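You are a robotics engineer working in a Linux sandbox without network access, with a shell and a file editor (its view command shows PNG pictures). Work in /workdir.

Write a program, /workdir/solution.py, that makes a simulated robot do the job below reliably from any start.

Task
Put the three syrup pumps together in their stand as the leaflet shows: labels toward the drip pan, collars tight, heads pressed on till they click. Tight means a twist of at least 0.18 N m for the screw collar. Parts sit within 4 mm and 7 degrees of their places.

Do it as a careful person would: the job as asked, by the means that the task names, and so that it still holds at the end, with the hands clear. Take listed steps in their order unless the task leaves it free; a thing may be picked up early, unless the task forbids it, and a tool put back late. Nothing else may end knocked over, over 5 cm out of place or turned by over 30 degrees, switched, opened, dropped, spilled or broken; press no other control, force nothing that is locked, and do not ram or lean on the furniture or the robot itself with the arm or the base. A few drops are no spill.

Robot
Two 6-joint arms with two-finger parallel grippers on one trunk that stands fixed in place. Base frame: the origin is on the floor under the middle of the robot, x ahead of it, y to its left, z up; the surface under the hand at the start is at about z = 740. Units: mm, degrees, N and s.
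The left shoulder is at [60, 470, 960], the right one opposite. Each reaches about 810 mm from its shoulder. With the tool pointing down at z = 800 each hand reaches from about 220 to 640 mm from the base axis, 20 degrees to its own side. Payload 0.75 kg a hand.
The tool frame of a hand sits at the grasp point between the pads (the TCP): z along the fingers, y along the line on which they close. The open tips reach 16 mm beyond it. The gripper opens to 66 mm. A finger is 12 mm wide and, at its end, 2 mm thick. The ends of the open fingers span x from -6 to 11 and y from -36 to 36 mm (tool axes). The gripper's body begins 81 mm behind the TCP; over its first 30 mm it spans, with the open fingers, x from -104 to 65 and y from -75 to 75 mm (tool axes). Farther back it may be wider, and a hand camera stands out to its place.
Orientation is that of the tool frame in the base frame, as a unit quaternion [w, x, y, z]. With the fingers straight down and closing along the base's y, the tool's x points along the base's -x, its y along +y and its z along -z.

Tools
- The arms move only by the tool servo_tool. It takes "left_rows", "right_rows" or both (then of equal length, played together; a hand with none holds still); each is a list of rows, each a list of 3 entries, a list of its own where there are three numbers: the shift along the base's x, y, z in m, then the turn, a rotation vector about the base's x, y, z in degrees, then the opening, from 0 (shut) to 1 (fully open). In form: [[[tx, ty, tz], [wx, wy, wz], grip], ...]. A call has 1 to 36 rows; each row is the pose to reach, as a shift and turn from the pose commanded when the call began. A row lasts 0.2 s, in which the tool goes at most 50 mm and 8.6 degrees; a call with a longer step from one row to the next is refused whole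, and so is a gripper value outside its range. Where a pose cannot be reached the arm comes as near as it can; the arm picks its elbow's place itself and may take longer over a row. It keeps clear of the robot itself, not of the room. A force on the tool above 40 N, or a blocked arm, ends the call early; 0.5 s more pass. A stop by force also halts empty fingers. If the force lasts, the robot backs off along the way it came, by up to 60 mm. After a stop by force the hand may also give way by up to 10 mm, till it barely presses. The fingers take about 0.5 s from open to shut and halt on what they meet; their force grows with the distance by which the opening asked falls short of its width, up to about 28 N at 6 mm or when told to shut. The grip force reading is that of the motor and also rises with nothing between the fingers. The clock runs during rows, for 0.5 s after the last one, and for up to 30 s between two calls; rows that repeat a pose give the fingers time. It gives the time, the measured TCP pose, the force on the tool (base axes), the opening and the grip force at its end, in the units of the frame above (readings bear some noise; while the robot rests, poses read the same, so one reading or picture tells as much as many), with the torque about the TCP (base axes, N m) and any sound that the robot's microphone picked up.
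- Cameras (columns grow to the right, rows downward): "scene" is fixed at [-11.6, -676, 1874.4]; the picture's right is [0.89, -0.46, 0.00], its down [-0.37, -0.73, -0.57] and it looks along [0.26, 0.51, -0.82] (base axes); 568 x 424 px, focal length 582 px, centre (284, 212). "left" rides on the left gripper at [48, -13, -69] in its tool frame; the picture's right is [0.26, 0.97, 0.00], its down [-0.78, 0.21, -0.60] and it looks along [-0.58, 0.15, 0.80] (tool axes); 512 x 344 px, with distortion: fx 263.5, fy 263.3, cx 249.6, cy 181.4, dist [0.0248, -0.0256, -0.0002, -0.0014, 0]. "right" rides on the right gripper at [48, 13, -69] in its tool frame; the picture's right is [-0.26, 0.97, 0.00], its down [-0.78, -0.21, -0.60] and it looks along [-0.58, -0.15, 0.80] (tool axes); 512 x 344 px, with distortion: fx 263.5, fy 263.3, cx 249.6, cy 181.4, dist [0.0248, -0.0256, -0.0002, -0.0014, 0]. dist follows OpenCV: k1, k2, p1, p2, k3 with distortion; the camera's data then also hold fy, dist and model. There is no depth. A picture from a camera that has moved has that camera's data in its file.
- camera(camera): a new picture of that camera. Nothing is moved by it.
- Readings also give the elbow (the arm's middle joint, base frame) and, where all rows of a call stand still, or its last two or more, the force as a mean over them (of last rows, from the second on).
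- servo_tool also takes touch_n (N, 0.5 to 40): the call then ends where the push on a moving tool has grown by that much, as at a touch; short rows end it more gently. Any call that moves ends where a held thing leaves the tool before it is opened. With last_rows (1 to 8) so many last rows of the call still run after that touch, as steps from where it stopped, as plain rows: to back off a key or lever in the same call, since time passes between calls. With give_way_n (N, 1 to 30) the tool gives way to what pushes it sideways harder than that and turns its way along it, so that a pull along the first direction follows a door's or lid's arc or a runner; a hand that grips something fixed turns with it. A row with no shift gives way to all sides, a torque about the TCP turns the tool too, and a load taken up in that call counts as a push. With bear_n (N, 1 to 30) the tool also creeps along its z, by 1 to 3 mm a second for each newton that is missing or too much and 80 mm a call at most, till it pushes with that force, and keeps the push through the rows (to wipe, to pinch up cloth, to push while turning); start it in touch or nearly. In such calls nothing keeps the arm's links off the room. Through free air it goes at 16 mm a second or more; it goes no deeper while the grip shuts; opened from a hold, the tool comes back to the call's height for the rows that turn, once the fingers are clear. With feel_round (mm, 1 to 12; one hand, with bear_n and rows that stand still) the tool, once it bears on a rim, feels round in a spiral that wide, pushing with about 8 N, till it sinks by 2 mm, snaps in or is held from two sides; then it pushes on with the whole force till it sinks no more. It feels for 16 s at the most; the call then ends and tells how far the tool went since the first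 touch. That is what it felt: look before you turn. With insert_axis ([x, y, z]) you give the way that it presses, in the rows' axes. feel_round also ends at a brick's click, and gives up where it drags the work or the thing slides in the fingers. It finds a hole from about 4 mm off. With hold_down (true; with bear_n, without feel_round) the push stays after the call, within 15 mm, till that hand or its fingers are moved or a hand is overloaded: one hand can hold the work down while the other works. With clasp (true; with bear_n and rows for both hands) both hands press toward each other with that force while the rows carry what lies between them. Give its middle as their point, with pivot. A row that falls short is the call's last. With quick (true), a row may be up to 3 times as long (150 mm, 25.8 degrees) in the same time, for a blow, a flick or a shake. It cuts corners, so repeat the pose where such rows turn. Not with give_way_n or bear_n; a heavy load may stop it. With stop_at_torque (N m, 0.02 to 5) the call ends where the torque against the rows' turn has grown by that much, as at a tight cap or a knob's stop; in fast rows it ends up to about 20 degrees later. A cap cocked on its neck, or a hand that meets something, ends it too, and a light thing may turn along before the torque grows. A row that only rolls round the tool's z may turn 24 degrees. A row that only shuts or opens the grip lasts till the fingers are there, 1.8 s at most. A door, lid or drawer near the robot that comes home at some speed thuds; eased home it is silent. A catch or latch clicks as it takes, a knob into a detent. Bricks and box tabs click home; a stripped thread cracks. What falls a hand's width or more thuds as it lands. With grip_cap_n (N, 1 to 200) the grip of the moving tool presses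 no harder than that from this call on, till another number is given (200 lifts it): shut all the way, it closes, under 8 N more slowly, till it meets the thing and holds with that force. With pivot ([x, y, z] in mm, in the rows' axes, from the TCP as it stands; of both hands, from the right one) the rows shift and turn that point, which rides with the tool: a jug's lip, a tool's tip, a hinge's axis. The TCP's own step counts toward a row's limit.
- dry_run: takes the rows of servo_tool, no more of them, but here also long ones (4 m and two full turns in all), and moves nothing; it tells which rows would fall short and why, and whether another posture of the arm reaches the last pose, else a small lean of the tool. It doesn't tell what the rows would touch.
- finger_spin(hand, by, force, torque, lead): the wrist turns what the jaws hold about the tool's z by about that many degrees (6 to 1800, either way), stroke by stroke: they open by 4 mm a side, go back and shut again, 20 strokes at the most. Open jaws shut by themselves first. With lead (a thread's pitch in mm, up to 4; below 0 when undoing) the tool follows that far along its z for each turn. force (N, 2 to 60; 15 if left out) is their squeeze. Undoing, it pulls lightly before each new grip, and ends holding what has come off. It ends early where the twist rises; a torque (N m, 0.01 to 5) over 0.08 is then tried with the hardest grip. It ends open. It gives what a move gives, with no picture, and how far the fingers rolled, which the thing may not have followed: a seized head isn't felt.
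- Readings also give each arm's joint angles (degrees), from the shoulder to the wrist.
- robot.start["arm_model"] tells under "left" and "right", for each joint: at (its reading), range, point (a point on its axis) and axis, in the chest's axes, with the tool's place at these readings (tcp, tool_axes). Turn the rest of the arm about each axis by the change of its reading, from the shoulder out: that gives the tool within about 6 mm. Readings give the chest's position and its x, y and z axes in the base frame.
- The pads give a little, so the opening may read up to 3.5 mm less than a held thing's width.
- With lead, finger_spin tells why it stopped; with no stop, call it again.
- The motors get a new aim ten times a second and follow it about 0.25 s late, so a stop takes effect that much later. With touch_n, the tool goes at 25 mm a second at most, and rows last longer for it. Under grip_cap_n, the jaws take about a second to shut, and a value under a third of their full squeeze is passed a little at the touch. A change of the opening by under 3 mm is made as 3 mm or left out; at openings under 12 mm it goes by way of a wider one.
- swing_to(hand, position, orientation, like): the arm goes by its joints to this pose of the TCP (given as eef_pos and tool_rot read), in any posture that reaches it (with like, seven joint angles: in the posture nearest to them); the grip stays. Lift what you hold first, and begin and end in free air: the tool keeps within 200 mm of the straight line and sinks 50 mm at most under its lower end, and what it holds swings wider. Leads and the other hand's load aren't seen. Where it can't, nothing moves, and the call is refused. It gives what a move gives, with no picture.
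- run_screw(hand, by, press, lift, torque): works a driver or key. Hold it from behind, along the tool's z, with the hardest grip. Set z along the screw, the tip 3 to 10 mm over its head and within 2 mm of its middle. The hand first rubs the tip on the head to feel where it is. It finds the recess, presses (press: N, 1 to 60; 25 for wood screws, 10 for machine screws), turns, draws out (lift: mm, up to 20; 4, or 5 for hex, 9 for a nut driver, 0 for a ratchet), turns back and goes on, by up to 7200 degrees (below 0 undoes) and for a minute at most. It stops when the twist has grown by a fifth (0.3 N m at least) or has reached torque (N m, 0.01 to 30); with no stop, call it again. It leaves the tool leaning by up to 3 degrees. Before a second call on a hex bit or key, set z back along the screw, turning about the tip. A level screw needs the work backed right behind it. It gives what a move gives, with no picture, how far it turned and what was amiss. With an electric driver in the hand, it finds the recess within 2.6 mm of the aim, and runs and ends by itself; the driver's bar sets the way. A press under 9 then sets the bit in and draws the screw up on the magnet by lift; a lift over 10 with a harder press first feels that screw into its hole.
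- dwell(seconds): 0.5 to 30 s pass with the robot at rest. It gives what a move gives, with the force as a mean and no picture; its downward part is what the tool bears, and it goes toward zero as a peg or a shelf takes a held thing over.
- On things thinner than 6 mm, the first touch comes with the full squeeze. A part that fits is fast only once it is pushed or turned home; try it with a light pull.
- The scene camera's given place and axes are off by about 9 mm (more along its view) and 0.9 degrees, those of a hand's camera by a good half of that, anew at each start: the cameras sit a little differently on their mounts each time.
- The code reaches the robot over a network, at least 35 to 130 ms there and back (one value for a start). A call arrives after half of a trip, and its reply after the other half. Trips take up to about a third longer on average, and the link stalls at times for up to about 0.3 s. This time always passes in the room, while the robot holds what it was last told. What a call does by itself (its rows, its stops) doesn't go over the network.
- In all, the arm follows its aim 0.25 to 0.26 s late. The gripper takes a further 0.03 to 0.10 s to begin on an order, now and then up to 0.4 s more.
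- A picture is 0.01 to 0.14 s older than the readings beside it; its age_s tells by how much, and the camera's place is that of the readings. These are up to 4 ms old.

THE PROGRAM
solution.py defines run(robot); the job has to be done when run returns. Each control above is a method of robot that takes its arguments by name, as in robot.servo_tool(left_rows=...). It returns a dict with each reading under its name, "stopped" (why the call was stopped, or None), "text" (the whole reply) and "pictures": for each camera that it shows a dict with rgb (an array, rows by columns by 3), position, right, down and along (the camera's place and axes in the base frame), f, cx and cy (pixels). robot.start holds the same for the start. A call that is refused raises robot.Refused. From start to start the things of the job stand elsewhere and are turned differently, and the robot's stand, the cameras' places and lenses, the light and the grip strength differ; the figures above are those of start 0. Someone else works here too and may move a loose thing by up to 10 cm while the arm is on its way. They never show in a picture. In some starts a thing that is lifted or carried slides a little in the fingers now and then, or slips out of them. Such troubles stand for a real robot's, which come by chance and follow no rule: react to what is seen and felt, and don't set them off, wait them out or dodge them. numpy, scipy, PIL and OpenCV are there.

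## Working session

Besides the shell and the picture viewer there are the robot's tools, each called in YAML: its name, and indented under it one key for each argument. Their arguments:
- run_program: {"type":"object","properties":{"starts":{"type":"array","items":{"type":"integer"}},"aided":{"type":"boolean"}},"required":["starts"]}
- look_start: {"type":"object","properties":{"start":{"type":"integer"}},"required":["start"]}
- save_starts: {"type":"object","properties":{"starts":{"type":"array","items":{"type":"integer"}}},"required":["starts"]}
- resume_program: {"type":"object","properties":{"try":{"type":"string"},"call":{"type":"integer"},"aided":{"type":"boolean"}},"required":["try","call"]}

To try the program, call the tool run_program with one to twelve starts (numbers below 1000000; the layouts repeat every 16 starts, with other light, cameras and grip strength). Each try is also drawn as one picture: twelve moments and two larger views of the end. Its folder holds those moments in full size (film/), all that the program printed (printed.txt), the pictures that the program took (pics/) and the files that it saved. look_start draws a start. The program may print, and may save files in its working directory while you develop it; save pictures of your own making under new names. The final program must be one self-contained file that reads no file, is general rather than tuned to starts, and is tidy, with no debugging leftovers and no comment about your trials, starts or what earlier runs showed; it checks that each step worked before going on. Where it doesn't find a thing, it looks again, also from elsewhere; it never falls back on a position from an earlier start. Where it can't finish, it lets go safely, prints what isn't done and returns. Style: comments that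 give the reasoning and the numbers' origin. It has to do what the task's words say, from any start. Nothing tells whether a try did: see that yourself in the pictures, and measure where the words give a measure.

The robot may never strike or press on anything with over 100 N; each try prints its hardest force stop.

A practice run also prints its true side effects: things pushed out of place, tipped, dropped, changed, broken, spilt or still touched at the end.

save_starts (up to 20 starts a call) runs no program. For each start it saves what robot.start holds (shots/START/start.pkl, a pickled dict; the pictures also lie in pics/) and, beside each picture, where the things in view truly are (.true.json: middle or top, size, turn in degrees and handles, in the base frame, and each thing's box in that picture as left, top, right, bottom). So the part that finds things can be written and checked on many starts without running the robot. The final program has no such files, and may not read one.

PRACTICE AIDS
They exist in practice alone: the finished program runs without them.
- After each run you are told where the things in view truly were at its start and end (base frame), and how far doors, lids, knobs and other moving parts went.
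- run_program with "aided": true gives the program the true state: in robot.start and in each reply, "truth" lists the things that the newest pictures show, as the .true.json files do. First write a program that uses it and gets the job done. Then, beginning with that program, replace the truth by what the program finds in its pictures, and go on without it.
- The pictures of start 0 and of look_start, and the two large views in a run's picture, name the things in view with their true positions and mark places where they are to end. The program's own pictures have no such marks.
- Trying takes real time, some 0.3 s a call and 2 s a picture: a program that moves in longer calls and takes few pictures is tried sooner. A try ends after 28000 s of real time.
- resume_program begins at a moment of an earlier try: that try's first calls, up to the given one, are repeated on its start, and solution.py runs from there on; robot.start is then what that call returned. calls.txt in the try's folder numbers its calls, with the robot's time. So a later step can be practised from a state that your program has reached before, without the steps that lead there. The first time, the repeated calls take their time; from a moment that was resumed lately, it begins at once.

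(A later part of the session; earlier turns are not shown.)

```bash
cd /workdir; cat dev/t6.py dev/t7.py dev/t9.py dev/show.py dev/zoom.py; cat shots/0/pics/*scene*.true.json | head -c 5000; ls shots/0 shots/0/pics
```

```text
import sys; sys.path.insert(0,'dev')
from t2 import make,Q,coarse,refine,P
from eng import *
from base import Kin
from scipy.optimize import least_squares
Q['stand'].update(t=7.5,pitch=78,a=26,w=6,cy=30,fa=97.5,fb=27,fw=5,fy=-33,fz=11)
Q['bottle'].update(a=24,h=69.2,r=13.1,ri=8.1,rn=13.1,l0=37.5,l1=59.2,lw=20.3); Q['pan'].update(b=23.6,h=19.5); Q['grate'].update(h=11,ha=14.7,hb=4.9)
Q['head'].update(r=12.2,h=21.7); Q['rack'].update(a=85,b=22,t=8,w=8,ba=85,bb=30,bt=4); Q['pump'].update(rb=6.7,rl=7.2,rt=2.7,zb=92)
KIND={'pump stand':'stand','drip pan':'pan','drip grate':'grate','screw collar':'collar','pump head':'head','pump':'pump','pump drainer':'rack','maple work board':'board'}
def truth_items(L,st):
    th={}
    for l in [st]+L:
        for t in l['truth']: th[t['name'],tuple(t['centre'])]=t
    out=[]
    for t in th.values():
        k='bottle' if 'bottle' in t['name'] else KIND.get(t['name'])
        if k is None or t.get('tilt',0)>3: continue
        T=P(*t['centre'][:2],t['foot_top_z'][0],t['yaw'])
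        if k=='head': T[:3,3]+=T[:3,:3]@[0,20,0]
        out.append((k,T))
    return out
def pred(x,d):
    q,t,R,P_,A,T0=d[:6]; dq=x[:6]
    M=np.eye(4)
    for j in range(6): Rj=rot(A[j]*dq[j]); M=M@frame(P_[j]-Rj@P_[j],Rj)
    return M@T0@frame(x[6:9],rot(x[9:12]))
if __name__=='__main__':
  for s in (1,6,8):
    D=pickle.load(open(f'runs/006_start{s}/log.pkl','rb')); L=D['log']; st=D['start']
    O=truth_items(L,st); items=[(make(k,Q[k]),T) for k,T in O]; out={}
    for h in('left','right'):
        k=Kin(st['arm_model'][h],np.array(st['chest position'])); Lh=[l for l in L if l['cam']==h]; V=[View(l['pictures'][h]) for l in Lh]
        g=np.percentile([v.rgb.max(2) for v in V[:22]],80,axis=0); m=cv2.dilate((g<70).astype(np.uint8),np.ones((9,9)))
        data=[]
        for l,v in zip(Lh,V):
            v.free[m>0]=0; q=np.array(l[h+'_joint angles'])[[0,1,3,4,5,6]]; data.append((q,*k.fk(q),v.T0.copy()))
        for v in V[:10]: v.T=coarse(v,items); refine(v,items)
        f=lambda x: np.r_[np.concatenate([gap(v.T,pred(x,d))*[1,1,1,3,3,3] for d,v in zip(data[:10],V)]),x[:6]*.2,x[6:9]*.1,x[9:12]*1]
        x=least_squares(f,np.zeros(12),loss='cauchy',f_scale=2).x; print(s,h,x)
        for v,d in zip(V,data): v.T=pred(x,d); v.T0=v.T.copy(); v.q=refine(v,items,(4,3,2,1.5,1,1,.7))
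        print(np.array([v.q for v in V]))
        out[h]=[(d,v.T,l['tag'],l[h+'_force']) for d,v,l in zip(data,V,Lh)]
    pickle.dump(out,open(f'dev/cal{s}.pkl','wb'))
import sys; sys.path.insert(0,'dev')
from eng import *
from scipy.optimize import least_squares
def taus(d):
    q,t,R,P,A=d[:5]; ms=[(0.6,(P[1]+P[2])/2,1),(0.7,(P[2]+P[4])/2,2),(0.3,P[4],3),(0.9,t-R[:,2]*110-R[:,0]*10,5)]
    return np.array([sum(np.cross(c-P[j],[0,0,-9.81e-3*m])@A[j] for m,c,l in ms if l>=j) for j in range(6)])
def pred(x,d,tau,mode,sg):
    q,t,R,P,A,T0=d[:6]; dq=x[:6].copy()
    if 'f' in mode: dq+=x[12:18]*tau
    if 'g' in mode: dq+=x[18:24]*(q-[45,25,75,0,75,0])/57
    if 'b' in mode: dq+=x[24:30]*np.tanh(tau/.03)
    if 's' in mode: dq+=x[33:39]*sg
    M=np.eye(4)
    for j in range(6): Rj=rot(A[j]*dq[j]); M=M@frame(P[j]-Rj@P[j],Rj)
    if 'p' in mode: M[:3,3]+=x[30:33]
    return M@T0@frame(x[6:9],rot(x[9:12]))
for s in (1,6,8):
    o=pickle.load(open(f'dev/cal{s}.pkl','rb'))
    for h in o:
        D=o[h][:23]; ta=[taus(d[0]) for d in D]; qs=np.array([d[0][0] for d in D]); sg=np.sign(np.diff(qs,axis=0,prepend=qs[:1]))
        for mode in('','p','pf','pg','pb','ps'):
            res=lambda x: np.array([gap(d[1],pred(x,d[0],t,mode,g)) for d,t,g in zip(D,ta,sg)])
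            f=lambda x: np.r_[(res(x)*[1,1,1,4,4,4]).ravel(),x[:6]*.2,x[6:9]*.1,x[9:12]*1,x[12:]*.3]
            x=least_squares(f,np.zeros(39),loss='soft_l1').x; E=res(x)
            print(s,h,mode.ljust(3),np.median(np.abs(E),0)*1.48,{'':x[:12],'p':x[30:33],'pf':x[12:18],'pg':x[18:24],'pb':x[24:30],'ps':x[33:39]}[mode])
    D=o['right'][22:]
    if s==1:
      print(np.array([np.r_[(d[1][:3,3]-D[0][1][:3,3]),(d[0][5][:3,3]-D[0][0][5][:3,3]),rvec(d[1][:3,:3]@D[0][1][:3,:3].T),rvec(d[0][5][:3,:3]@D[0][0][5][:3,:3].T)] for d in D])[list(range(18))+list(range(18,36,2))])
import sys; sys.path.insert(0,'dev')
from eng import *
from scipy.optimize import least_squares
def toolT(l,h):
    q=l[h+'_tool_rot']; return frame(l[h+'_eef_pos'],Rot.from_quat([*q[1:],q[0]]).as_matrix())
def nominal(D,h):
    N=np.array([inv(toolT(l,h))@View(l['pictures'][h]).T for l in D['log'] if l['cam']==h][:22]); return frame(N[:,:3,3].mean(0),Rot.from_matrix(N[:,:3,:3]).mean().as_matrix())
kin={(1,'left'):None}
def pred(x,d):
    q,t,R,P,A,T0=d[:6]; M=np.eye(4)
    for j in range(6): Rj=rot(A[j]*x[j]); M=M@frame(P[j]-Rj@P[j],Rj)
    M[:3,3]+=x[12:15]
    return M@T0@frame(x[6:9],rot(x[9:12]))
cams=[]
for s in (1,6,8):
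    o=pickle.load(open(f'dev/cal{s}.pkl','rb')); D=pickle.load(open(f'runs/006_start{s}/log.pkl','rb'))
    for h in o:
        f=lambda x: np.r_[(np.array([gap(d[1],pred(x,d[0])) for d in o[h][:23]])*[1,1,1,4,4,4]).ravel(),x[:6]*.1,x[6:9]*.05,x[9:12]*.5,x[12:]*.1]
        x=least_squares(f,np.zeros(15),loss='soft_l1').x; N=nominal(D,h); print(s,h,x,N[:3,3])
        V=[(View(l['pictures'][h]),l[h+'_gripper_width']) for l in D['log'] if l['cam']==h][:22:3]
        cams.append(dict(N=N,d=x[6:12].copy(),d0=x[6:12].copy(),sg=np.array([.7,.7,1.5,.1,.1,.1]),V=V))
print(N)
D=pickle.load(open('runs/005_start0/log.pkl','rb'))
d=np.array([-3.37,-1.5,3.67,.07,-.08,-.1]); cams.append(dict(N=nominal(D,'right'),d=d.copy(),d0=d,sg=np.array([2,2,3,.2,.2,.2]),V=[(View(l['pictures']['right']),l['right_gripper_width']) for l in D['log'][:5]]))
def pts(p,w,g):
    xa,xb,zt,t0,kx,ky,kb,ki,y0=p; y=w/2+y0; u=np.linspace(.1,.9,8)[:,None]; Ls=np.linspace(1.5,40,24)[:,None]
    E=[np.array([xa,y,zt])*u+np.array([xb,y,zt])*(1-u), np.array([xa,y+t0,zt])+Ls*[kx,ky,-1], np.array([xb,y,zt])+Ls*1.5*[-kb,ki,-1]]
    return np.vstack(E)*[1,g,1], np.vstack([np.gradient(e,axis=0) for e in E])*[1,g,1]
p=np.array([6.5,-6,16,2,.3,.4,.1,0,0.])
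def camT(c,d): return c['N']@frame(d[:3],rot(d[3:]))
for sig in (25,20,12,8,4,2,1.5,1,1):
    obs=[]
    for ci,c in enumerate(cams):
        for v,w in c['V']:
            for g in(-1,1):
                P,T=pts(p,w,g); Tc=camT(c,c['d']); U=v.px(P,Tc); t=unit(v.px(P+T*.1,Tc)-U); n=t[:,::-1]*[1,-1]
                inside=v.px(np.array([[0,g*(w/2+2),0.]]),Tc)+0*U; inside[8:]=v.px(P[8:]*[0,1,1]+[0,0,0]+np.r_[np.tile([0,-g*1,0],(24,1)),np.tile([0,g*4,0],(24,1))],Tc)
                n*=-np.sign(((inside-U)*n).sum(1))[:,None]
                k,a=v.profile(U,n,int(2*sig+2)); a=a.mean(2); gr=(a[:,3:]-a[:,:-3]); k=(k[3:]+k[:-3])/2
                sc=gr*(a[:,:-3]<90)/(1+(k/sig/1.5)**2); j=np.clip(sc.argmax(1),1,len(k)-2); i=np.arange(len(U))
                off=k[j]+np.clip(.25*(gr[i,j+1]-gr[i,j-1])/np.maximum(2*gr[i,j]-gr[i,j+1]-gr[i,j-1],1e-6),-.5,.5)
                m=v.ok(U)&(gr[i,j]>20); obs.append((ci,v,w,g,m,n[m],(U+n*off[:,None])[m]))
    def f(x):
        r=[((v.px(pts(x[:9],w,g)[0][m],camT(cams[ci],x[9+6*ci:15+6*ci]))-U)*n).sum(1)*.4 for ci,v,w,g,m,n,U in obs]
        return np.r_[np.concatenate(r),np.concatenate([(x[9+6*i:15+6*i]-c['d0'])/c['sg'] for i,c in enumerate(cams)]),(x[:9]-p)*.05]
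    r=least_squares(f,np.r_[p,np.concatenate([c['d'] for c in cams])],loss='soft_l1',f_scale=sig*.3,max_nfev=25,x_scale='jac'); p=r.x[:9]
    for i,c in enumerate(cams): c['d']=r.x[9+6*i:15+6*i]
    print(sig,np.round(p,3).tolist(),np.median(np.abs(r.fun))/.4)
for c in cams: print(c['d']-c['d0'])

ims=[]
for c,k in((cams[0],0),(cams[3],0),(cams[6],2),(cams[6],4)):
    v,w=c['V'][k]; im=cv2.resize((255*(v.rgb[:,:,::-1]/255.)**.6).astype(np.uint8),None,fx=1.5,fy=1.5)
    for g in(-1,1):
        for u in v.px(pts(p,w,g)[0],camT(c,c['d'])): cv2.circle(im,tuple(int(x) for x in (u+.5)*1.5),1,(0,0,255),-1)
    ims.append(im)
cv2.imwrite('dev/v.png',np.vstack([np.hstack(ims[:2]),np.hstack(ims[2:])]))
import sys,pickle,numpy as np,cv2
# show.py run idx... -> dev/v.png ; options: r (rotate 180), sN scale, cN columns
run=sys.argv[1]; L=pickle.load(open(f'{run}/log.pkl','rb'))['log']
rot=False; sc=1; cols=3; idx=[]
for a in sys.argv[2:]:
    if a=='r': rot=True
    elif a[0]=='s': sc=float(a[1:])
    elif a[0]=='c': cols=int(a[1:])
    elif '-' in a: x,y=a.split('-'); idx+=list(range(int(x),int(y)+1))
    else: idx.append(int(a))
idx=[i for i in idx if i<len(L)] or range(len(L))
ims=[]
for i in idx:
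    im=L[i]['pictures'][L[i]['cam']]['rgb'][:,:,::-1]
    if rot: im=im[::-1,::-1]
    im=cv2.resize(np.ascontiguousarray(im),(int(512*sc),int(344*sc)),interpolation=cv2.INTER_CUBIC)
    cv2.putText(im,f"{i} {L[i].get('tag','')}",(5,18),0,0.55,(0,0,255),2); ims.append(im)
cols=min(cols,len(ims))
while len(ims)%cols: ims.append(np.zeros_like(ims[0]))
cv2.imwrite('dev/v.png',np.vstack([np.hstack(ims[i:i+cols]) for i in range(0,len(ims),cols)]))
import sys; sys.path.insert(0,'dev')
from eng import *
# zoom.py run  idx,x,y,halfsize,gamma ...   (coordinates in the 180-degree-rotated picture)
L=pickle.load(open(sys.argv[1]+'/log.pkl','rb'))['log']; ims=[]
for a in sys.argv[2:]:
    i,x,y,h,g=a.split(','); i,x,y,h=int(i),int(x),int(y),int(h)
    im=L[i]['pictures'][L[i]['cam']]['rgb'][::-1,::-1,::-1]; im=cv2.copyMakeBorder(im,200,200,200,200,cv2.BORDER_CONSTANT)
    c=im[y+200-h:y+200+h,x+200-h:x+200+h]
    c=(255*(c/255.)**float(g)).astype(np.uint8)
    ims.append(cv2.resize(c,(500,500),interpolation=cv2.INTER_CUBIC))
cols=min(3,len(ims))
while len(ims)%cols: ims.append(np.zeros_like(ims[0]))
cv2.imwrite('dev/v.png',np.vstack([np.hstack(ims[i:i+cols]) for i in range(0,len(ims),cols)]))
{"time_s": 0.0, "things": [{"name": "pump stand", "centre": [418.0, 73.0, 767.0], "size": [240.0, 140.0, 34.0], "yaw": 177.0, "tilt": 0, "foot_top_z": [750.0, 784.0], "box": [248, 159, 363, 219]}, {"name": "honey bottle", "centre": [303.0, 328.0, 795.0], "size": [50.0, 50.0, 90.0], "yaw": 117.0, "tilt": 0, "foot_top_z": [750.0, 840.0], "box": [204, 98, 233, 136]}, {"name": "pump", "centre": [520.0, -146.0, 812.0], "size": [26.0, 26.0, 108.0], "yaw": -90.0, "tilt": 0, "foot_top_z": [758.0, 866.0], "box": [390, 203, 403, 232]}, {"name": "mustard bottle", "centre": [324.0, 237.0, 795.0], "size": [50.0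, 50.0, 90.0], "yaw": -4.0, "tilt": 0, "foot_top_z": [750.0, 840.0], "box": [227, 119, 254, 157]}, {"name": "pump", "centre": [520.0, -196.0, 812.0], "size": [26.0, 26.0, 108.0], "yaw": -90.0, "tilt": 0, "foot_top_z": [758.0, 866.0], "box": [402, 221, 416, 250]}, {"name": "molasses bottle", "centre": [347.0, 461.0, 795.0], "size": [50.0, 50.0, 90.0], "yaw": -112.0, "tilt": 0, "foot_top_z": [750.0, 840.0], "box": [203, 60, 225, 95]}, {"name": "pump", "centre": [520.0, -246.0, 812.0], "size": [26.0, 26.0, 108.0], "yaw": -90.0, "tilt": 0, "foot_top_z": [758.0, 866.0], "box": [415, 239, 430, 267]}, {"name": "drip pan", "centre": [427.0, 339.0, 760.0], "size": [190.0, 48.0, 20.0], "yaw": -90.0, "tilt": 0, "foot_top_z": [750.0, 770.0], "box": [238, 79, 286, 135]}, {"name": "drip grate", "centre": [561.0, 383.0, 764.0], "size": [180.0, 40.0, 28.0], "yaw": -132.0, "tilt": 0, "foot_top_z": [750.0, 778.0], "box": [283, 57, 314, 106]}, {"name": "screw collar", "centre": [449.0, -142.0, 759.0], "size": [36.0, 36.0, 18.0], "yaw": -172.0, "tilt": 0, "foot_top_z": [750.0, 768.0], "box": [355, 234, 372, 251]}, {"name": "pump head", "centre": [361.0, -35.0, 761.0], "size": [25.0, 65.0, 22.0], "yaw": -84.0, "tilt": 0, "foot_top_z": [750.0, 772.0]}, {"name": "screw collar", "centre": [509.0, -312.0, 759.0], "size": [36.0, 36.0, 18.0], "yaw": -90.0, "tilt": 0, "foot_top_z": [750.0, 768.0], "box": [420, 283, 439, 303]}, {"name": "pump head", "centre": [524.0, -58.0, 761.0], "size": [25.0, 65.0, 22.0], "yaw": 49.0, "tilt": 0, "foot_top_z": [750.0, 772.0], "box": [358, 194, 384, 207]}, {"name": "screw collar", "centre": [393.0, -231.0, 759.0], "size": [36.0, 36.0, 18.0], "yaw": 144.0, "tilt": 0, "foot_top_z": [750.0, 768.0], "box": [353, 275, 371, 294]}, {"name": "pump head", "centre": [298.0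, -360.0, 752.0], "size": [25.0, 65.0, 22.0], "yaw": 2.0, "tilt": 20, "foot_top_z": [730.0, 773.0], "box": [342, 341, 363, 372]}, {"name": "maple work board", "centre": [429.0, 69.0, 745.0], "size": [800.0, 300.0, 10.0], "yaw": -90.0, "tilt": 0, "foot_top_z": [740.0, 750.0], "box": [191, 62, 461, 350]}]}shots/0:
pics
start.pkl

shots/0/pics:
000_left.json
000_left.png
000_left.true.json
000_right.json
000_right.png
000_right.true.json
000_scene.json
000_scene.png
000_scene.true.json
```

View /workdir/start0/pics/000_scene.png

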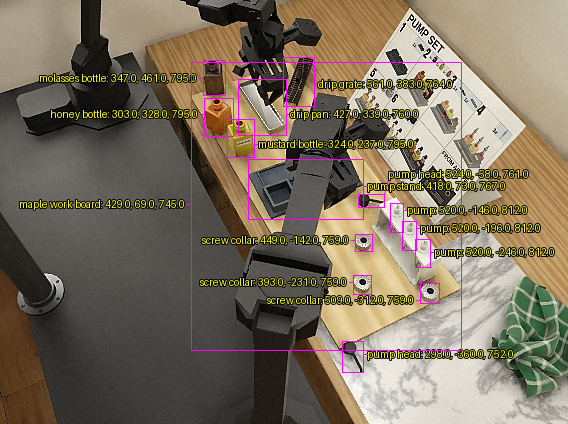

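View /workdir/dev/m_scene0.png

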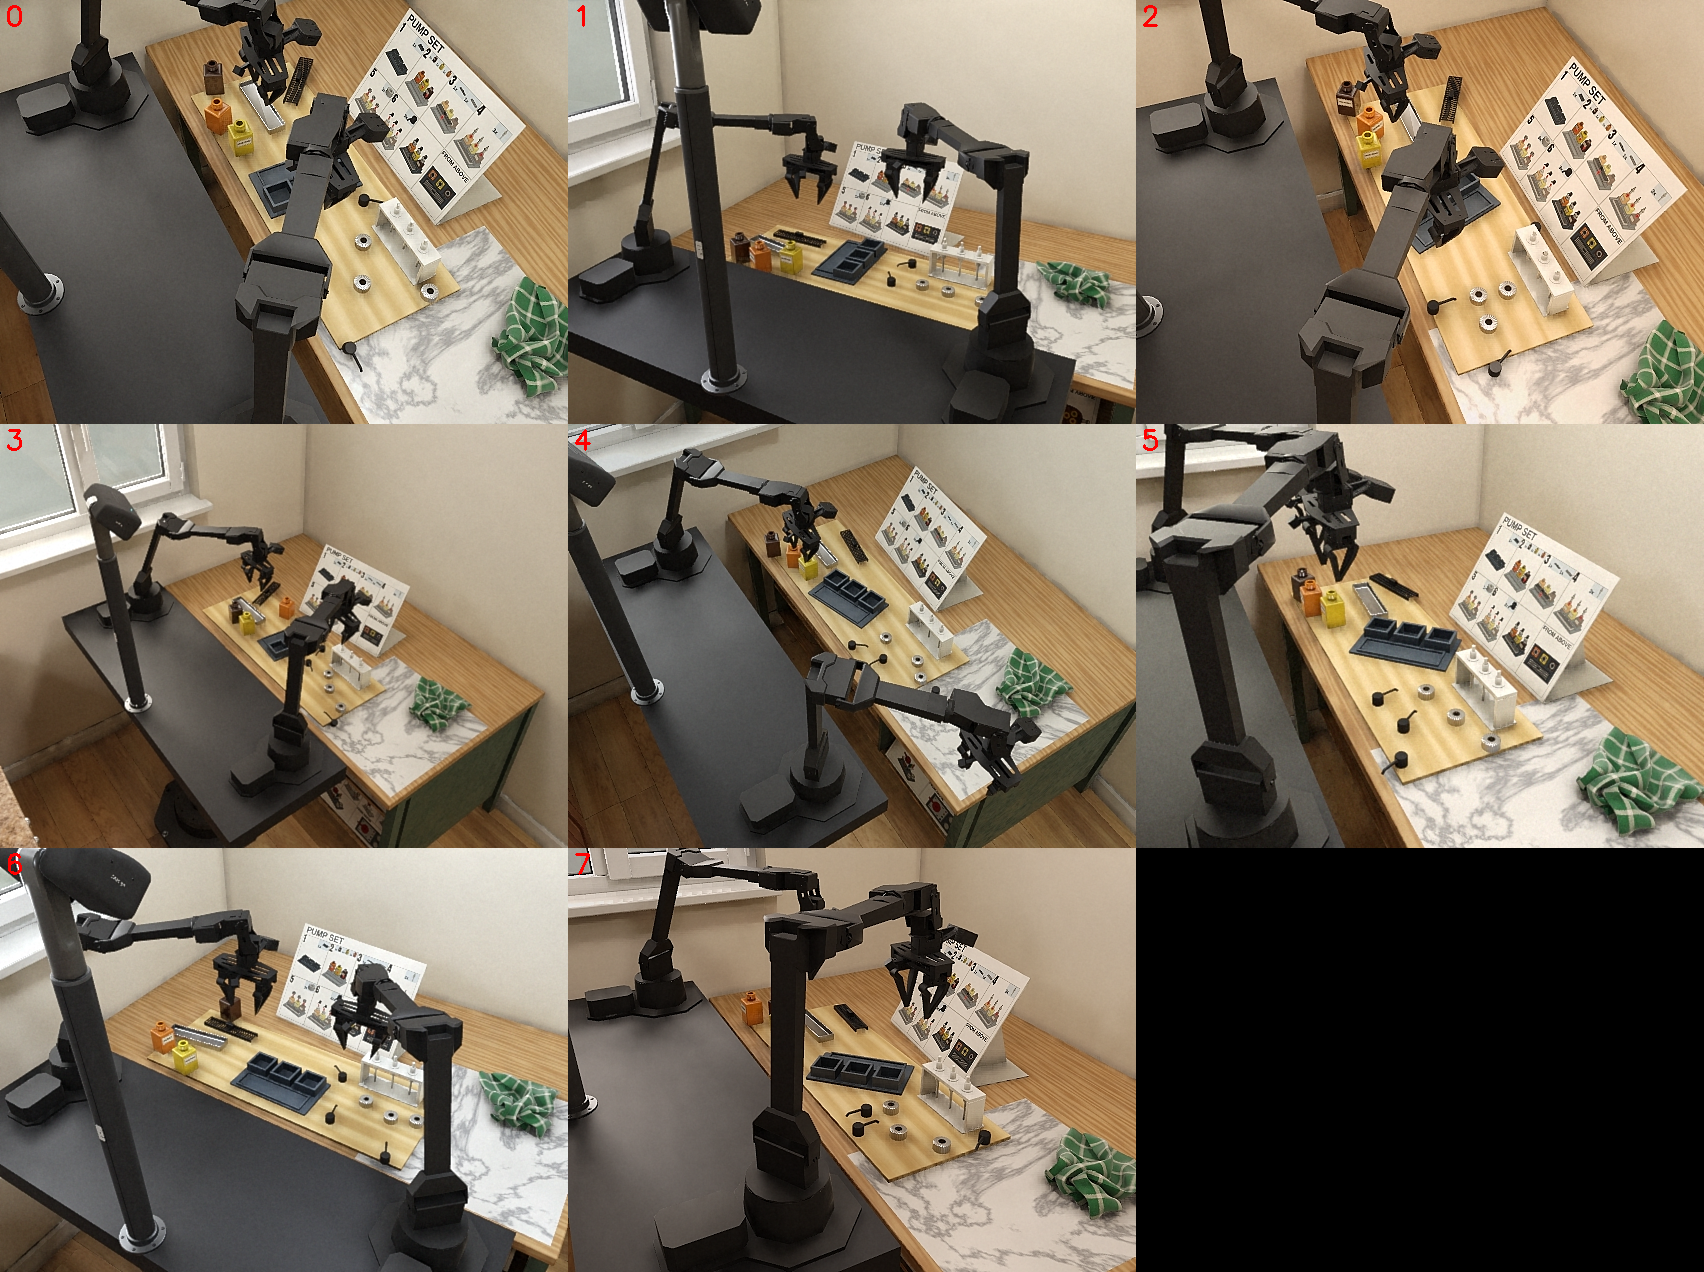

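View /workdir/dev/m_scene1.png

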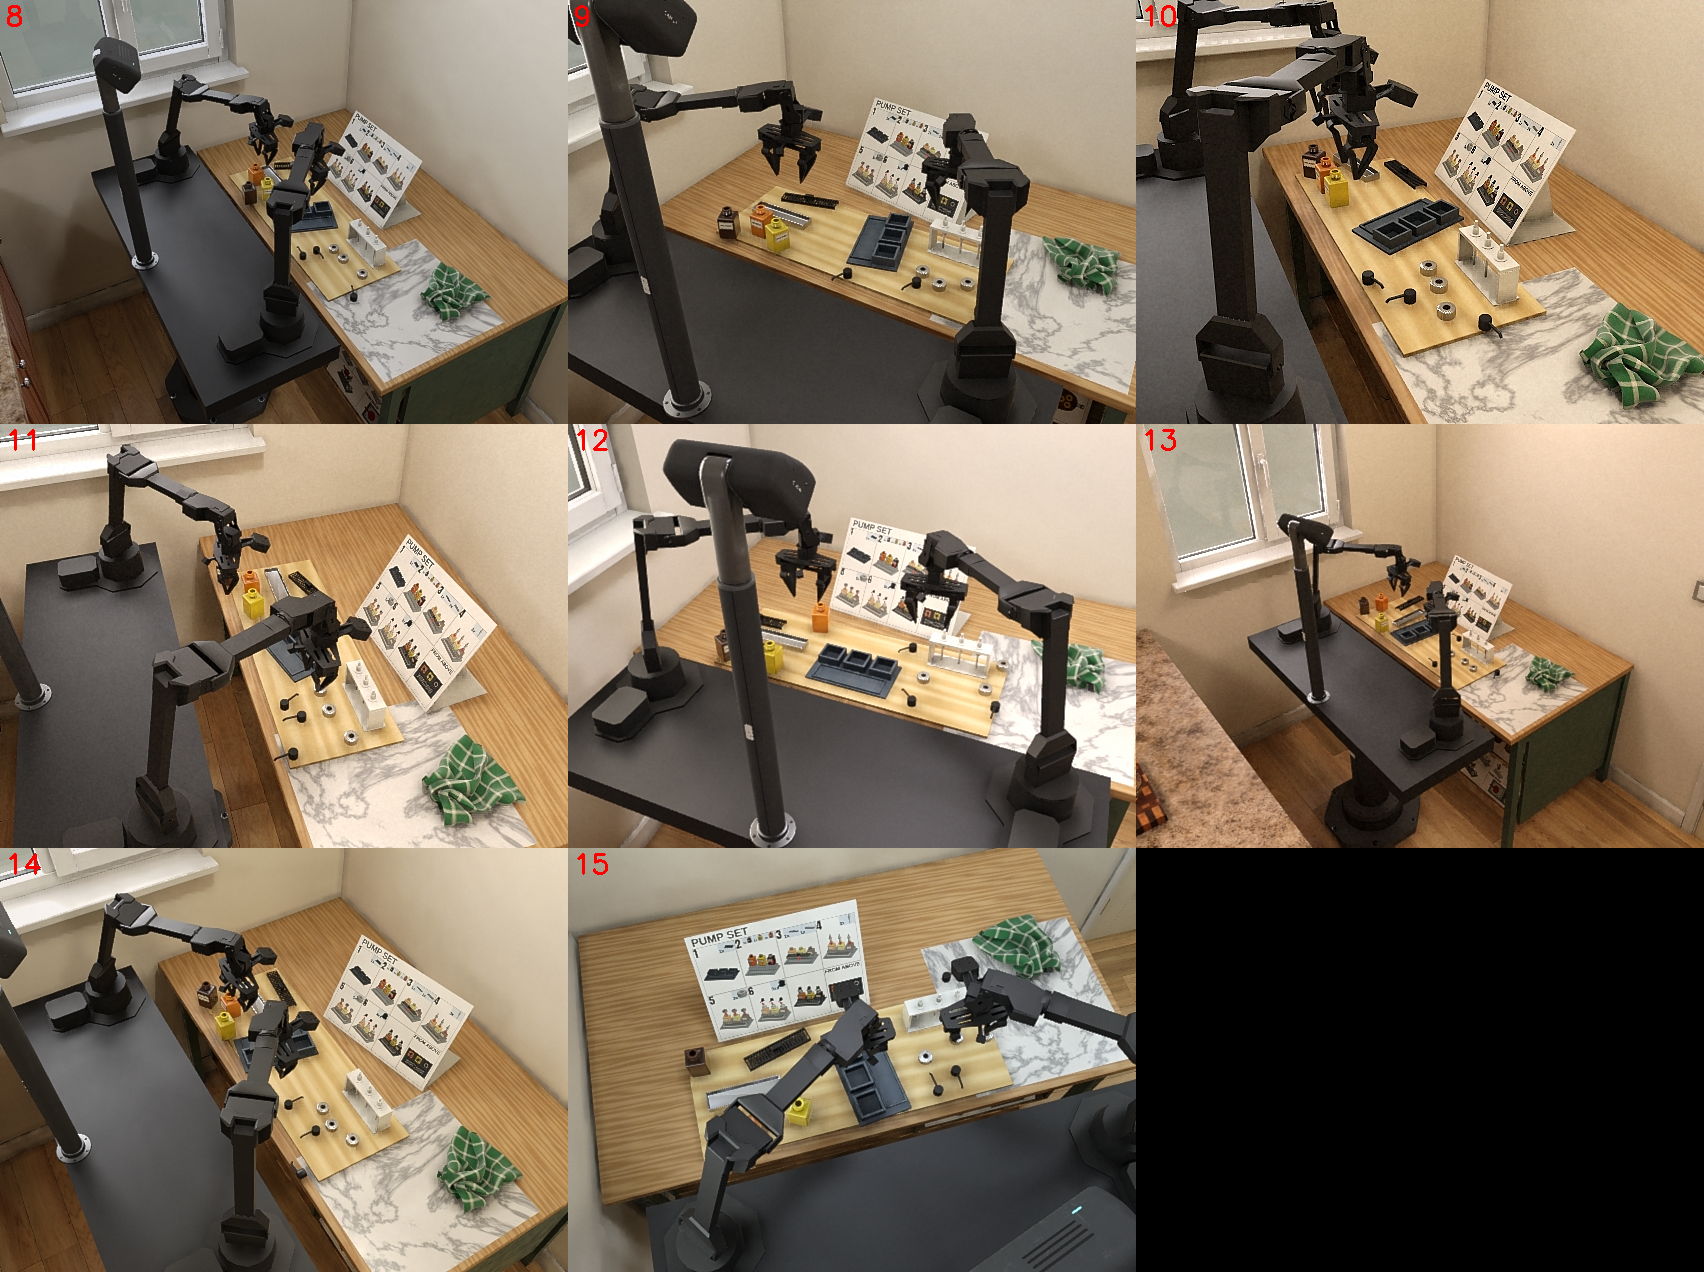

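```bash
cd /workdir; python dev/show.py runs/004_start0 r 0-15 c4 s0.9; python - <<'E'
import json,glob
for s in range(16):
    th={}
    for c in ('scene','left','right'):
        for t in json.load(open(f'shots/{s}/pics/000_{c}.true.json'))['things']: th[t['name'],tuple(t['centre'])]=t
    ab={'pump stand':'S','honey bottle':'ho','mustard bottle':'mu','molasses bottle':'mo','drip pan':'pan','drip grate':'gr','screw collar':'c','pump head':'h','pump':'p','maple work board':'B','pump drainer':'R'}
    print(s,' '.join(f"{ab.get(t['name'],t['name'])}({t['centre'][0]:.0f},{t['centre'][1]:.0f}"+(f",{t['yaw']:.0f}" if ab.get(t['name']) not in('c','p') else '')+(f",T{t['tilt']}" if t.get('tilt') else '')+")" for t in sorted(th.values(),key=lambda t:t['name'])))
E
```

```text
0 gr(561,383,-132) pan(427,339,-90) ho(303,328,117) B(429,69,-90) mo(347,461,-112) mu(324,237,-4) p(520,-146) p(520,-196) p(520,-246) h(361,-35,-84) h(524,-58,49) h(298,-360,2,T20) S(418,73,177) c(449,-142) c(509,-312) c(393,-231)
1 gr(515,290,-90) pan(418,318,-100) ho(300,285,-124) B(430,20,-90) mo(319,372,57) mu(340,205,-90) p(520,-195) p(520,-245) p(520,-295) h(507,-87,-131) h(414,-77,124) h(505,-383,-119,T1) S(462,74,-179) c(425,-170) c(425,-245) c(418,-340)
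2 gr(615,448,60) pan(480,390,-90) ho(369,394,28) B(480,120,-90) mo(344,507,-35) mu(339,311,-2) p(570,-95) p(570,-145) p(570,-195) h(605,-28,-86) h(355,-133,92) h(418,-286,118,T1) S(452,103,16) c(496,-150) c(433,-142) c(426,-207)
3 gr(560,340,24) pan(425,284,-90) ho(540,169,-159) mo(354,270,164) mu(351,182,77) p(513,-202) p(513,-252) p(512,-302) R(513,-252,-90) h(499,-95,-71) h(415,-138,-23) h(304,-383,-172,T26) S(455,26,174) c(445,-211) c(399,-270) c(370,-364)
4 gr(642,295,80) pan(525,340,-90) ho(421,330,-124) B(523,70,-90) mo(382,423,162) mu(434,256,-90) p(611,-146) p(611,-196) p(611,-246) h(404,-112,50) h(421,-194,-90) h(489,-373,-78) S(486,82,-73) c(494,-130) c(524,-256) c(494,-313)
5 gr(605,326,-74) pan(510,265,86) ho(357,282,-94) B(480,20,-90) mo(358,365,107) mu(390,205,-90) p(570,-195) p(570,-245) p(570,-295) h(391,-148,102) h(403,-240,126) h(328,-345,-66) S(512,21,-44) c(475,-170) c(494,-270) c(519,-364)
6 gr(515,340,-90) pan(423,397,98) ho(340,452,-11) mo(575,383,83) mu(302,335,-13) p(520,-145) p(520,-195) p(520,-245) R(520,-195,-90) h(501,-47,144) h(350,-110,99) h(301,-280,111) S(380,70,-90) c(436,-161) c(415,-241) c(436,-301)
7 gr(560,297,-96) pan(433,288,-89) ho(297,410,-89) mo(366,365,101) mu(338,277,-150) p(528,-196) p(529,-246) p(529,-296) R(529,-246,-89) h(338,-173,-89) h(328,-226,93) h(508,-381,-58) S(433,-8,135) c(413,-185) c(379,-272) c(434,-350)
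8 gr(557,341,-27) pan(430,290,-90) ho(360,319,92) B(430,20,-90) mo(283,222,-101) mu(359,208,-18) p(520,-195) p(520,-245) p(520,-295) h(308,-145,175) h(362,-183,-2) h(369,-391,155,T1) S(413,15,-20) c(422,-186) c(425,-245) c(440,-341)
9 gr(596,266,104) pan(480,290,-90) ho(390,290,-90) mo(337,369,-67) mu(358,212,-24) p(570,-195) p(570,-245) p(570,-295) R(570,-245,-90) h(379,-187,-113) h(324,-15,-114) h(383,-389,24) S(518,-31,-166) c(457,-310) c(447,-190) c(420,-248)
10 gr(612,335,-84) pan(500,433,-79) ho(390,340,-90) B(480,70,-90) mo(383,438,-47) mu(390,255,-90) p(570,-145) p(570,-195) p(570,-245) h(352,-122,17) h(380,-195,-90) h(498,-343,6) S(513,74,-161) c(475,-120) c(469,-183) c(446,-263)
11 gr(623,304,-73) pan(529,334,-91) ho(439,335,-91) mo(381,430,-46) mu(424,242,-163) p(611,-153) p(610,-203) p(609,-253) R(610,-203,-91) h(426,-140,117) h(420,-200,-91) h(366,-306,-84) S(495,58,-75) c(516,-126) c(515,-201) c(538,-300)
12 gr(505,446,91) pan(430,340,-90) ho(541,244,-164) mo(316,441,-30) mu(315,294,91) p(520,-145) p(520,-195) p(520,-245) R(520,-195,-90) h(526,-40,-132) h(334,-104,139) h(362,-326,-92) S(380,70,-90) c(425,-120) c(558,-314) c(440,-289)
13 gr(618,483,-173) pan(516,357,5) ho(470,532,111) mo(379,563,-113) mu(354,366,1) p(570,-45) p(570,-95) p(570,-145) R(570,-95,-90) h(364,-17,175) h(586,72,-179) h(527,-260,-62) S(475,235,177) c(475,-20) c(481,-108) c(475,-170)
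14 gr(598,317,-98) pan(490,303,-91) ho(400,305,-91) B(484,33,-91) mo(355,387,-56) mu(344,232,179) p(569,-184) p(568,-234) p(566,-284) h(395,-115,90) h(378,-230,-91) h(295,-303,-90,T90) S(454,100,169) c(456,-176) c(446,-238) c(471,-307)
15 gr(519,243,105) pan(416,349,-90) ho(309,351,-77) B(417,79,-90) mo(520,446,86) mu(326,225,-28) p(507,-136) p(508,-186) p(508,-236) h(317,-123,96) h(318,-186,-90) h(622,-277,14) S(384,34,6) c(394,-123) c(428,-219) c(415,-298)
```

View /workdir/dev/v.png

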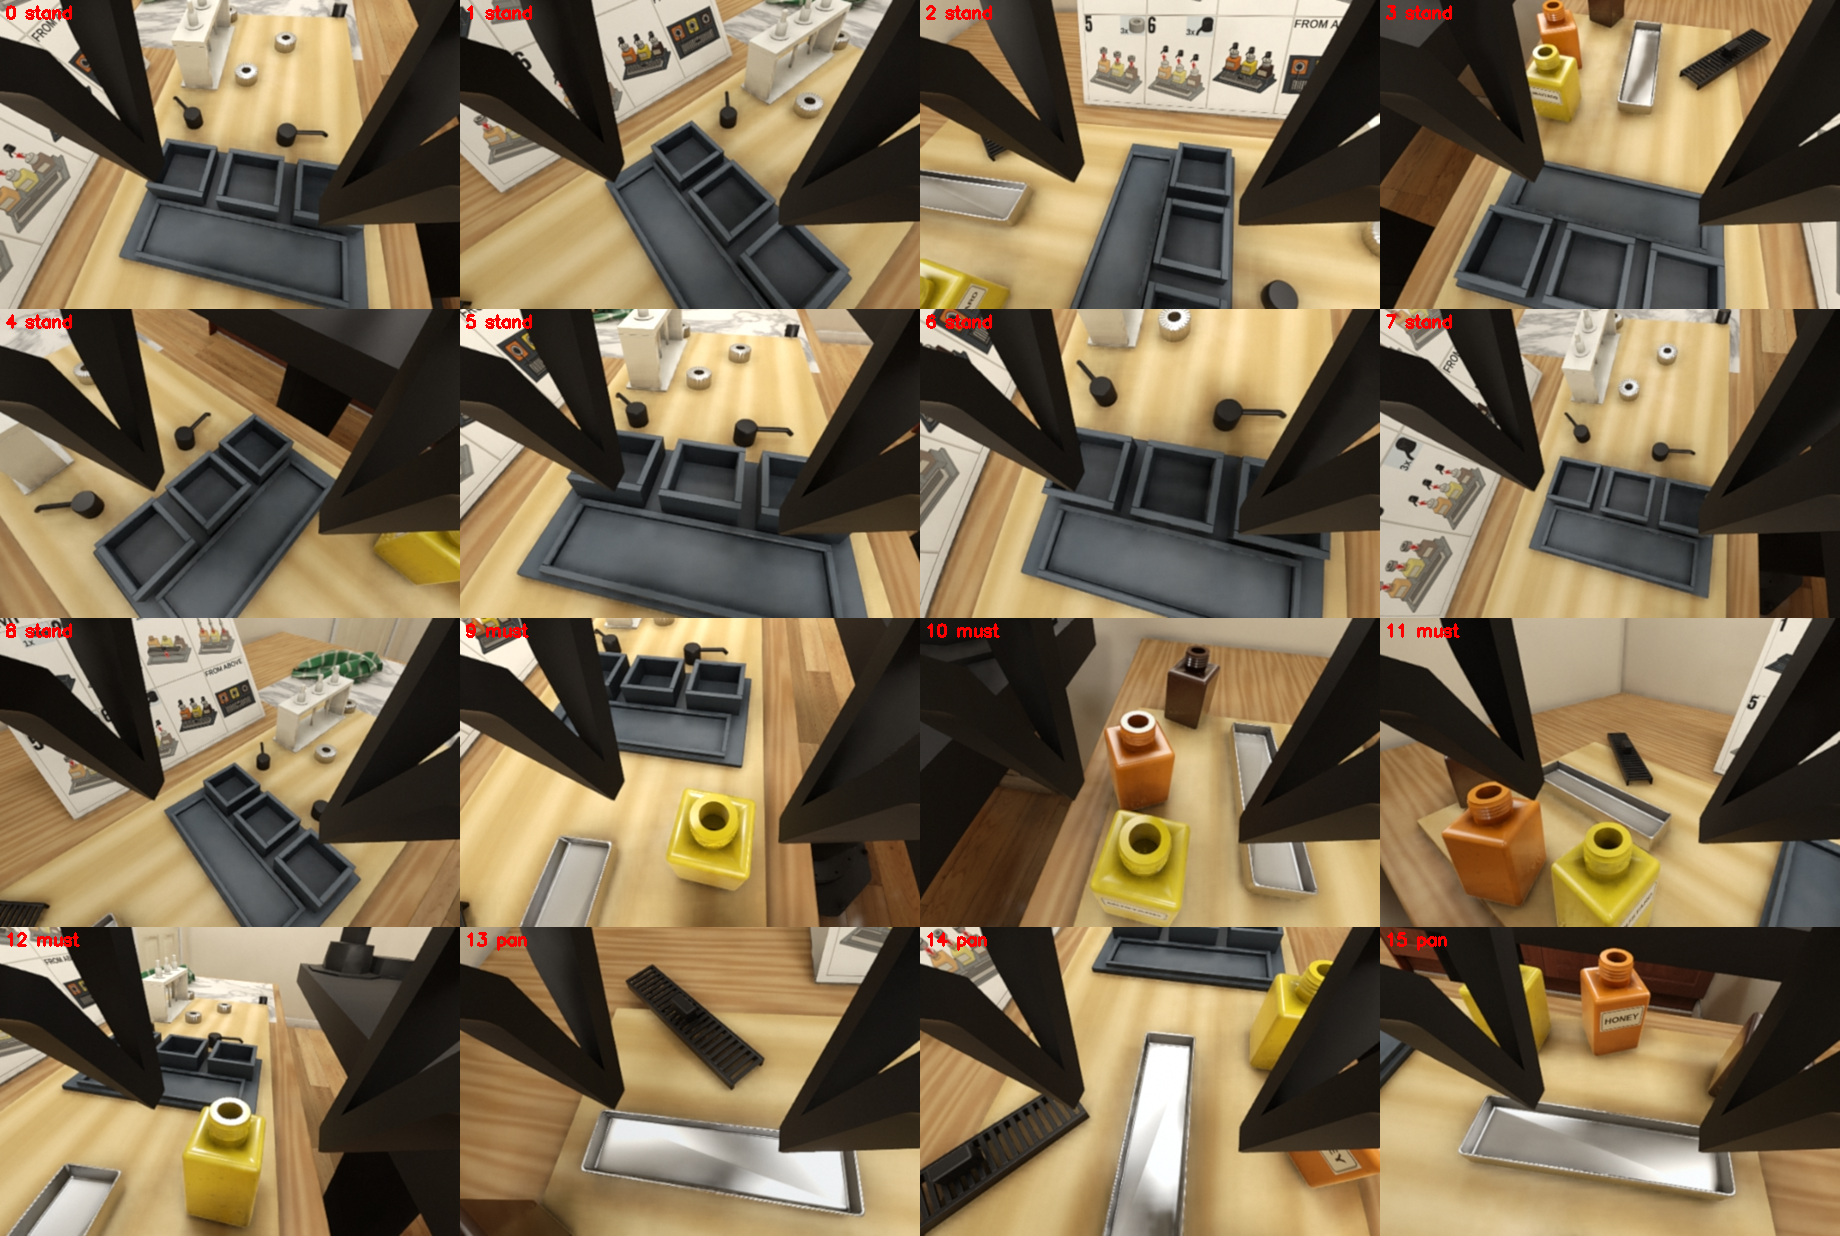

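```bash
cd /workdir; python dev/show.py runs/004_start0 r 16-31 c4 s0.9
```

```text
(no output)
```

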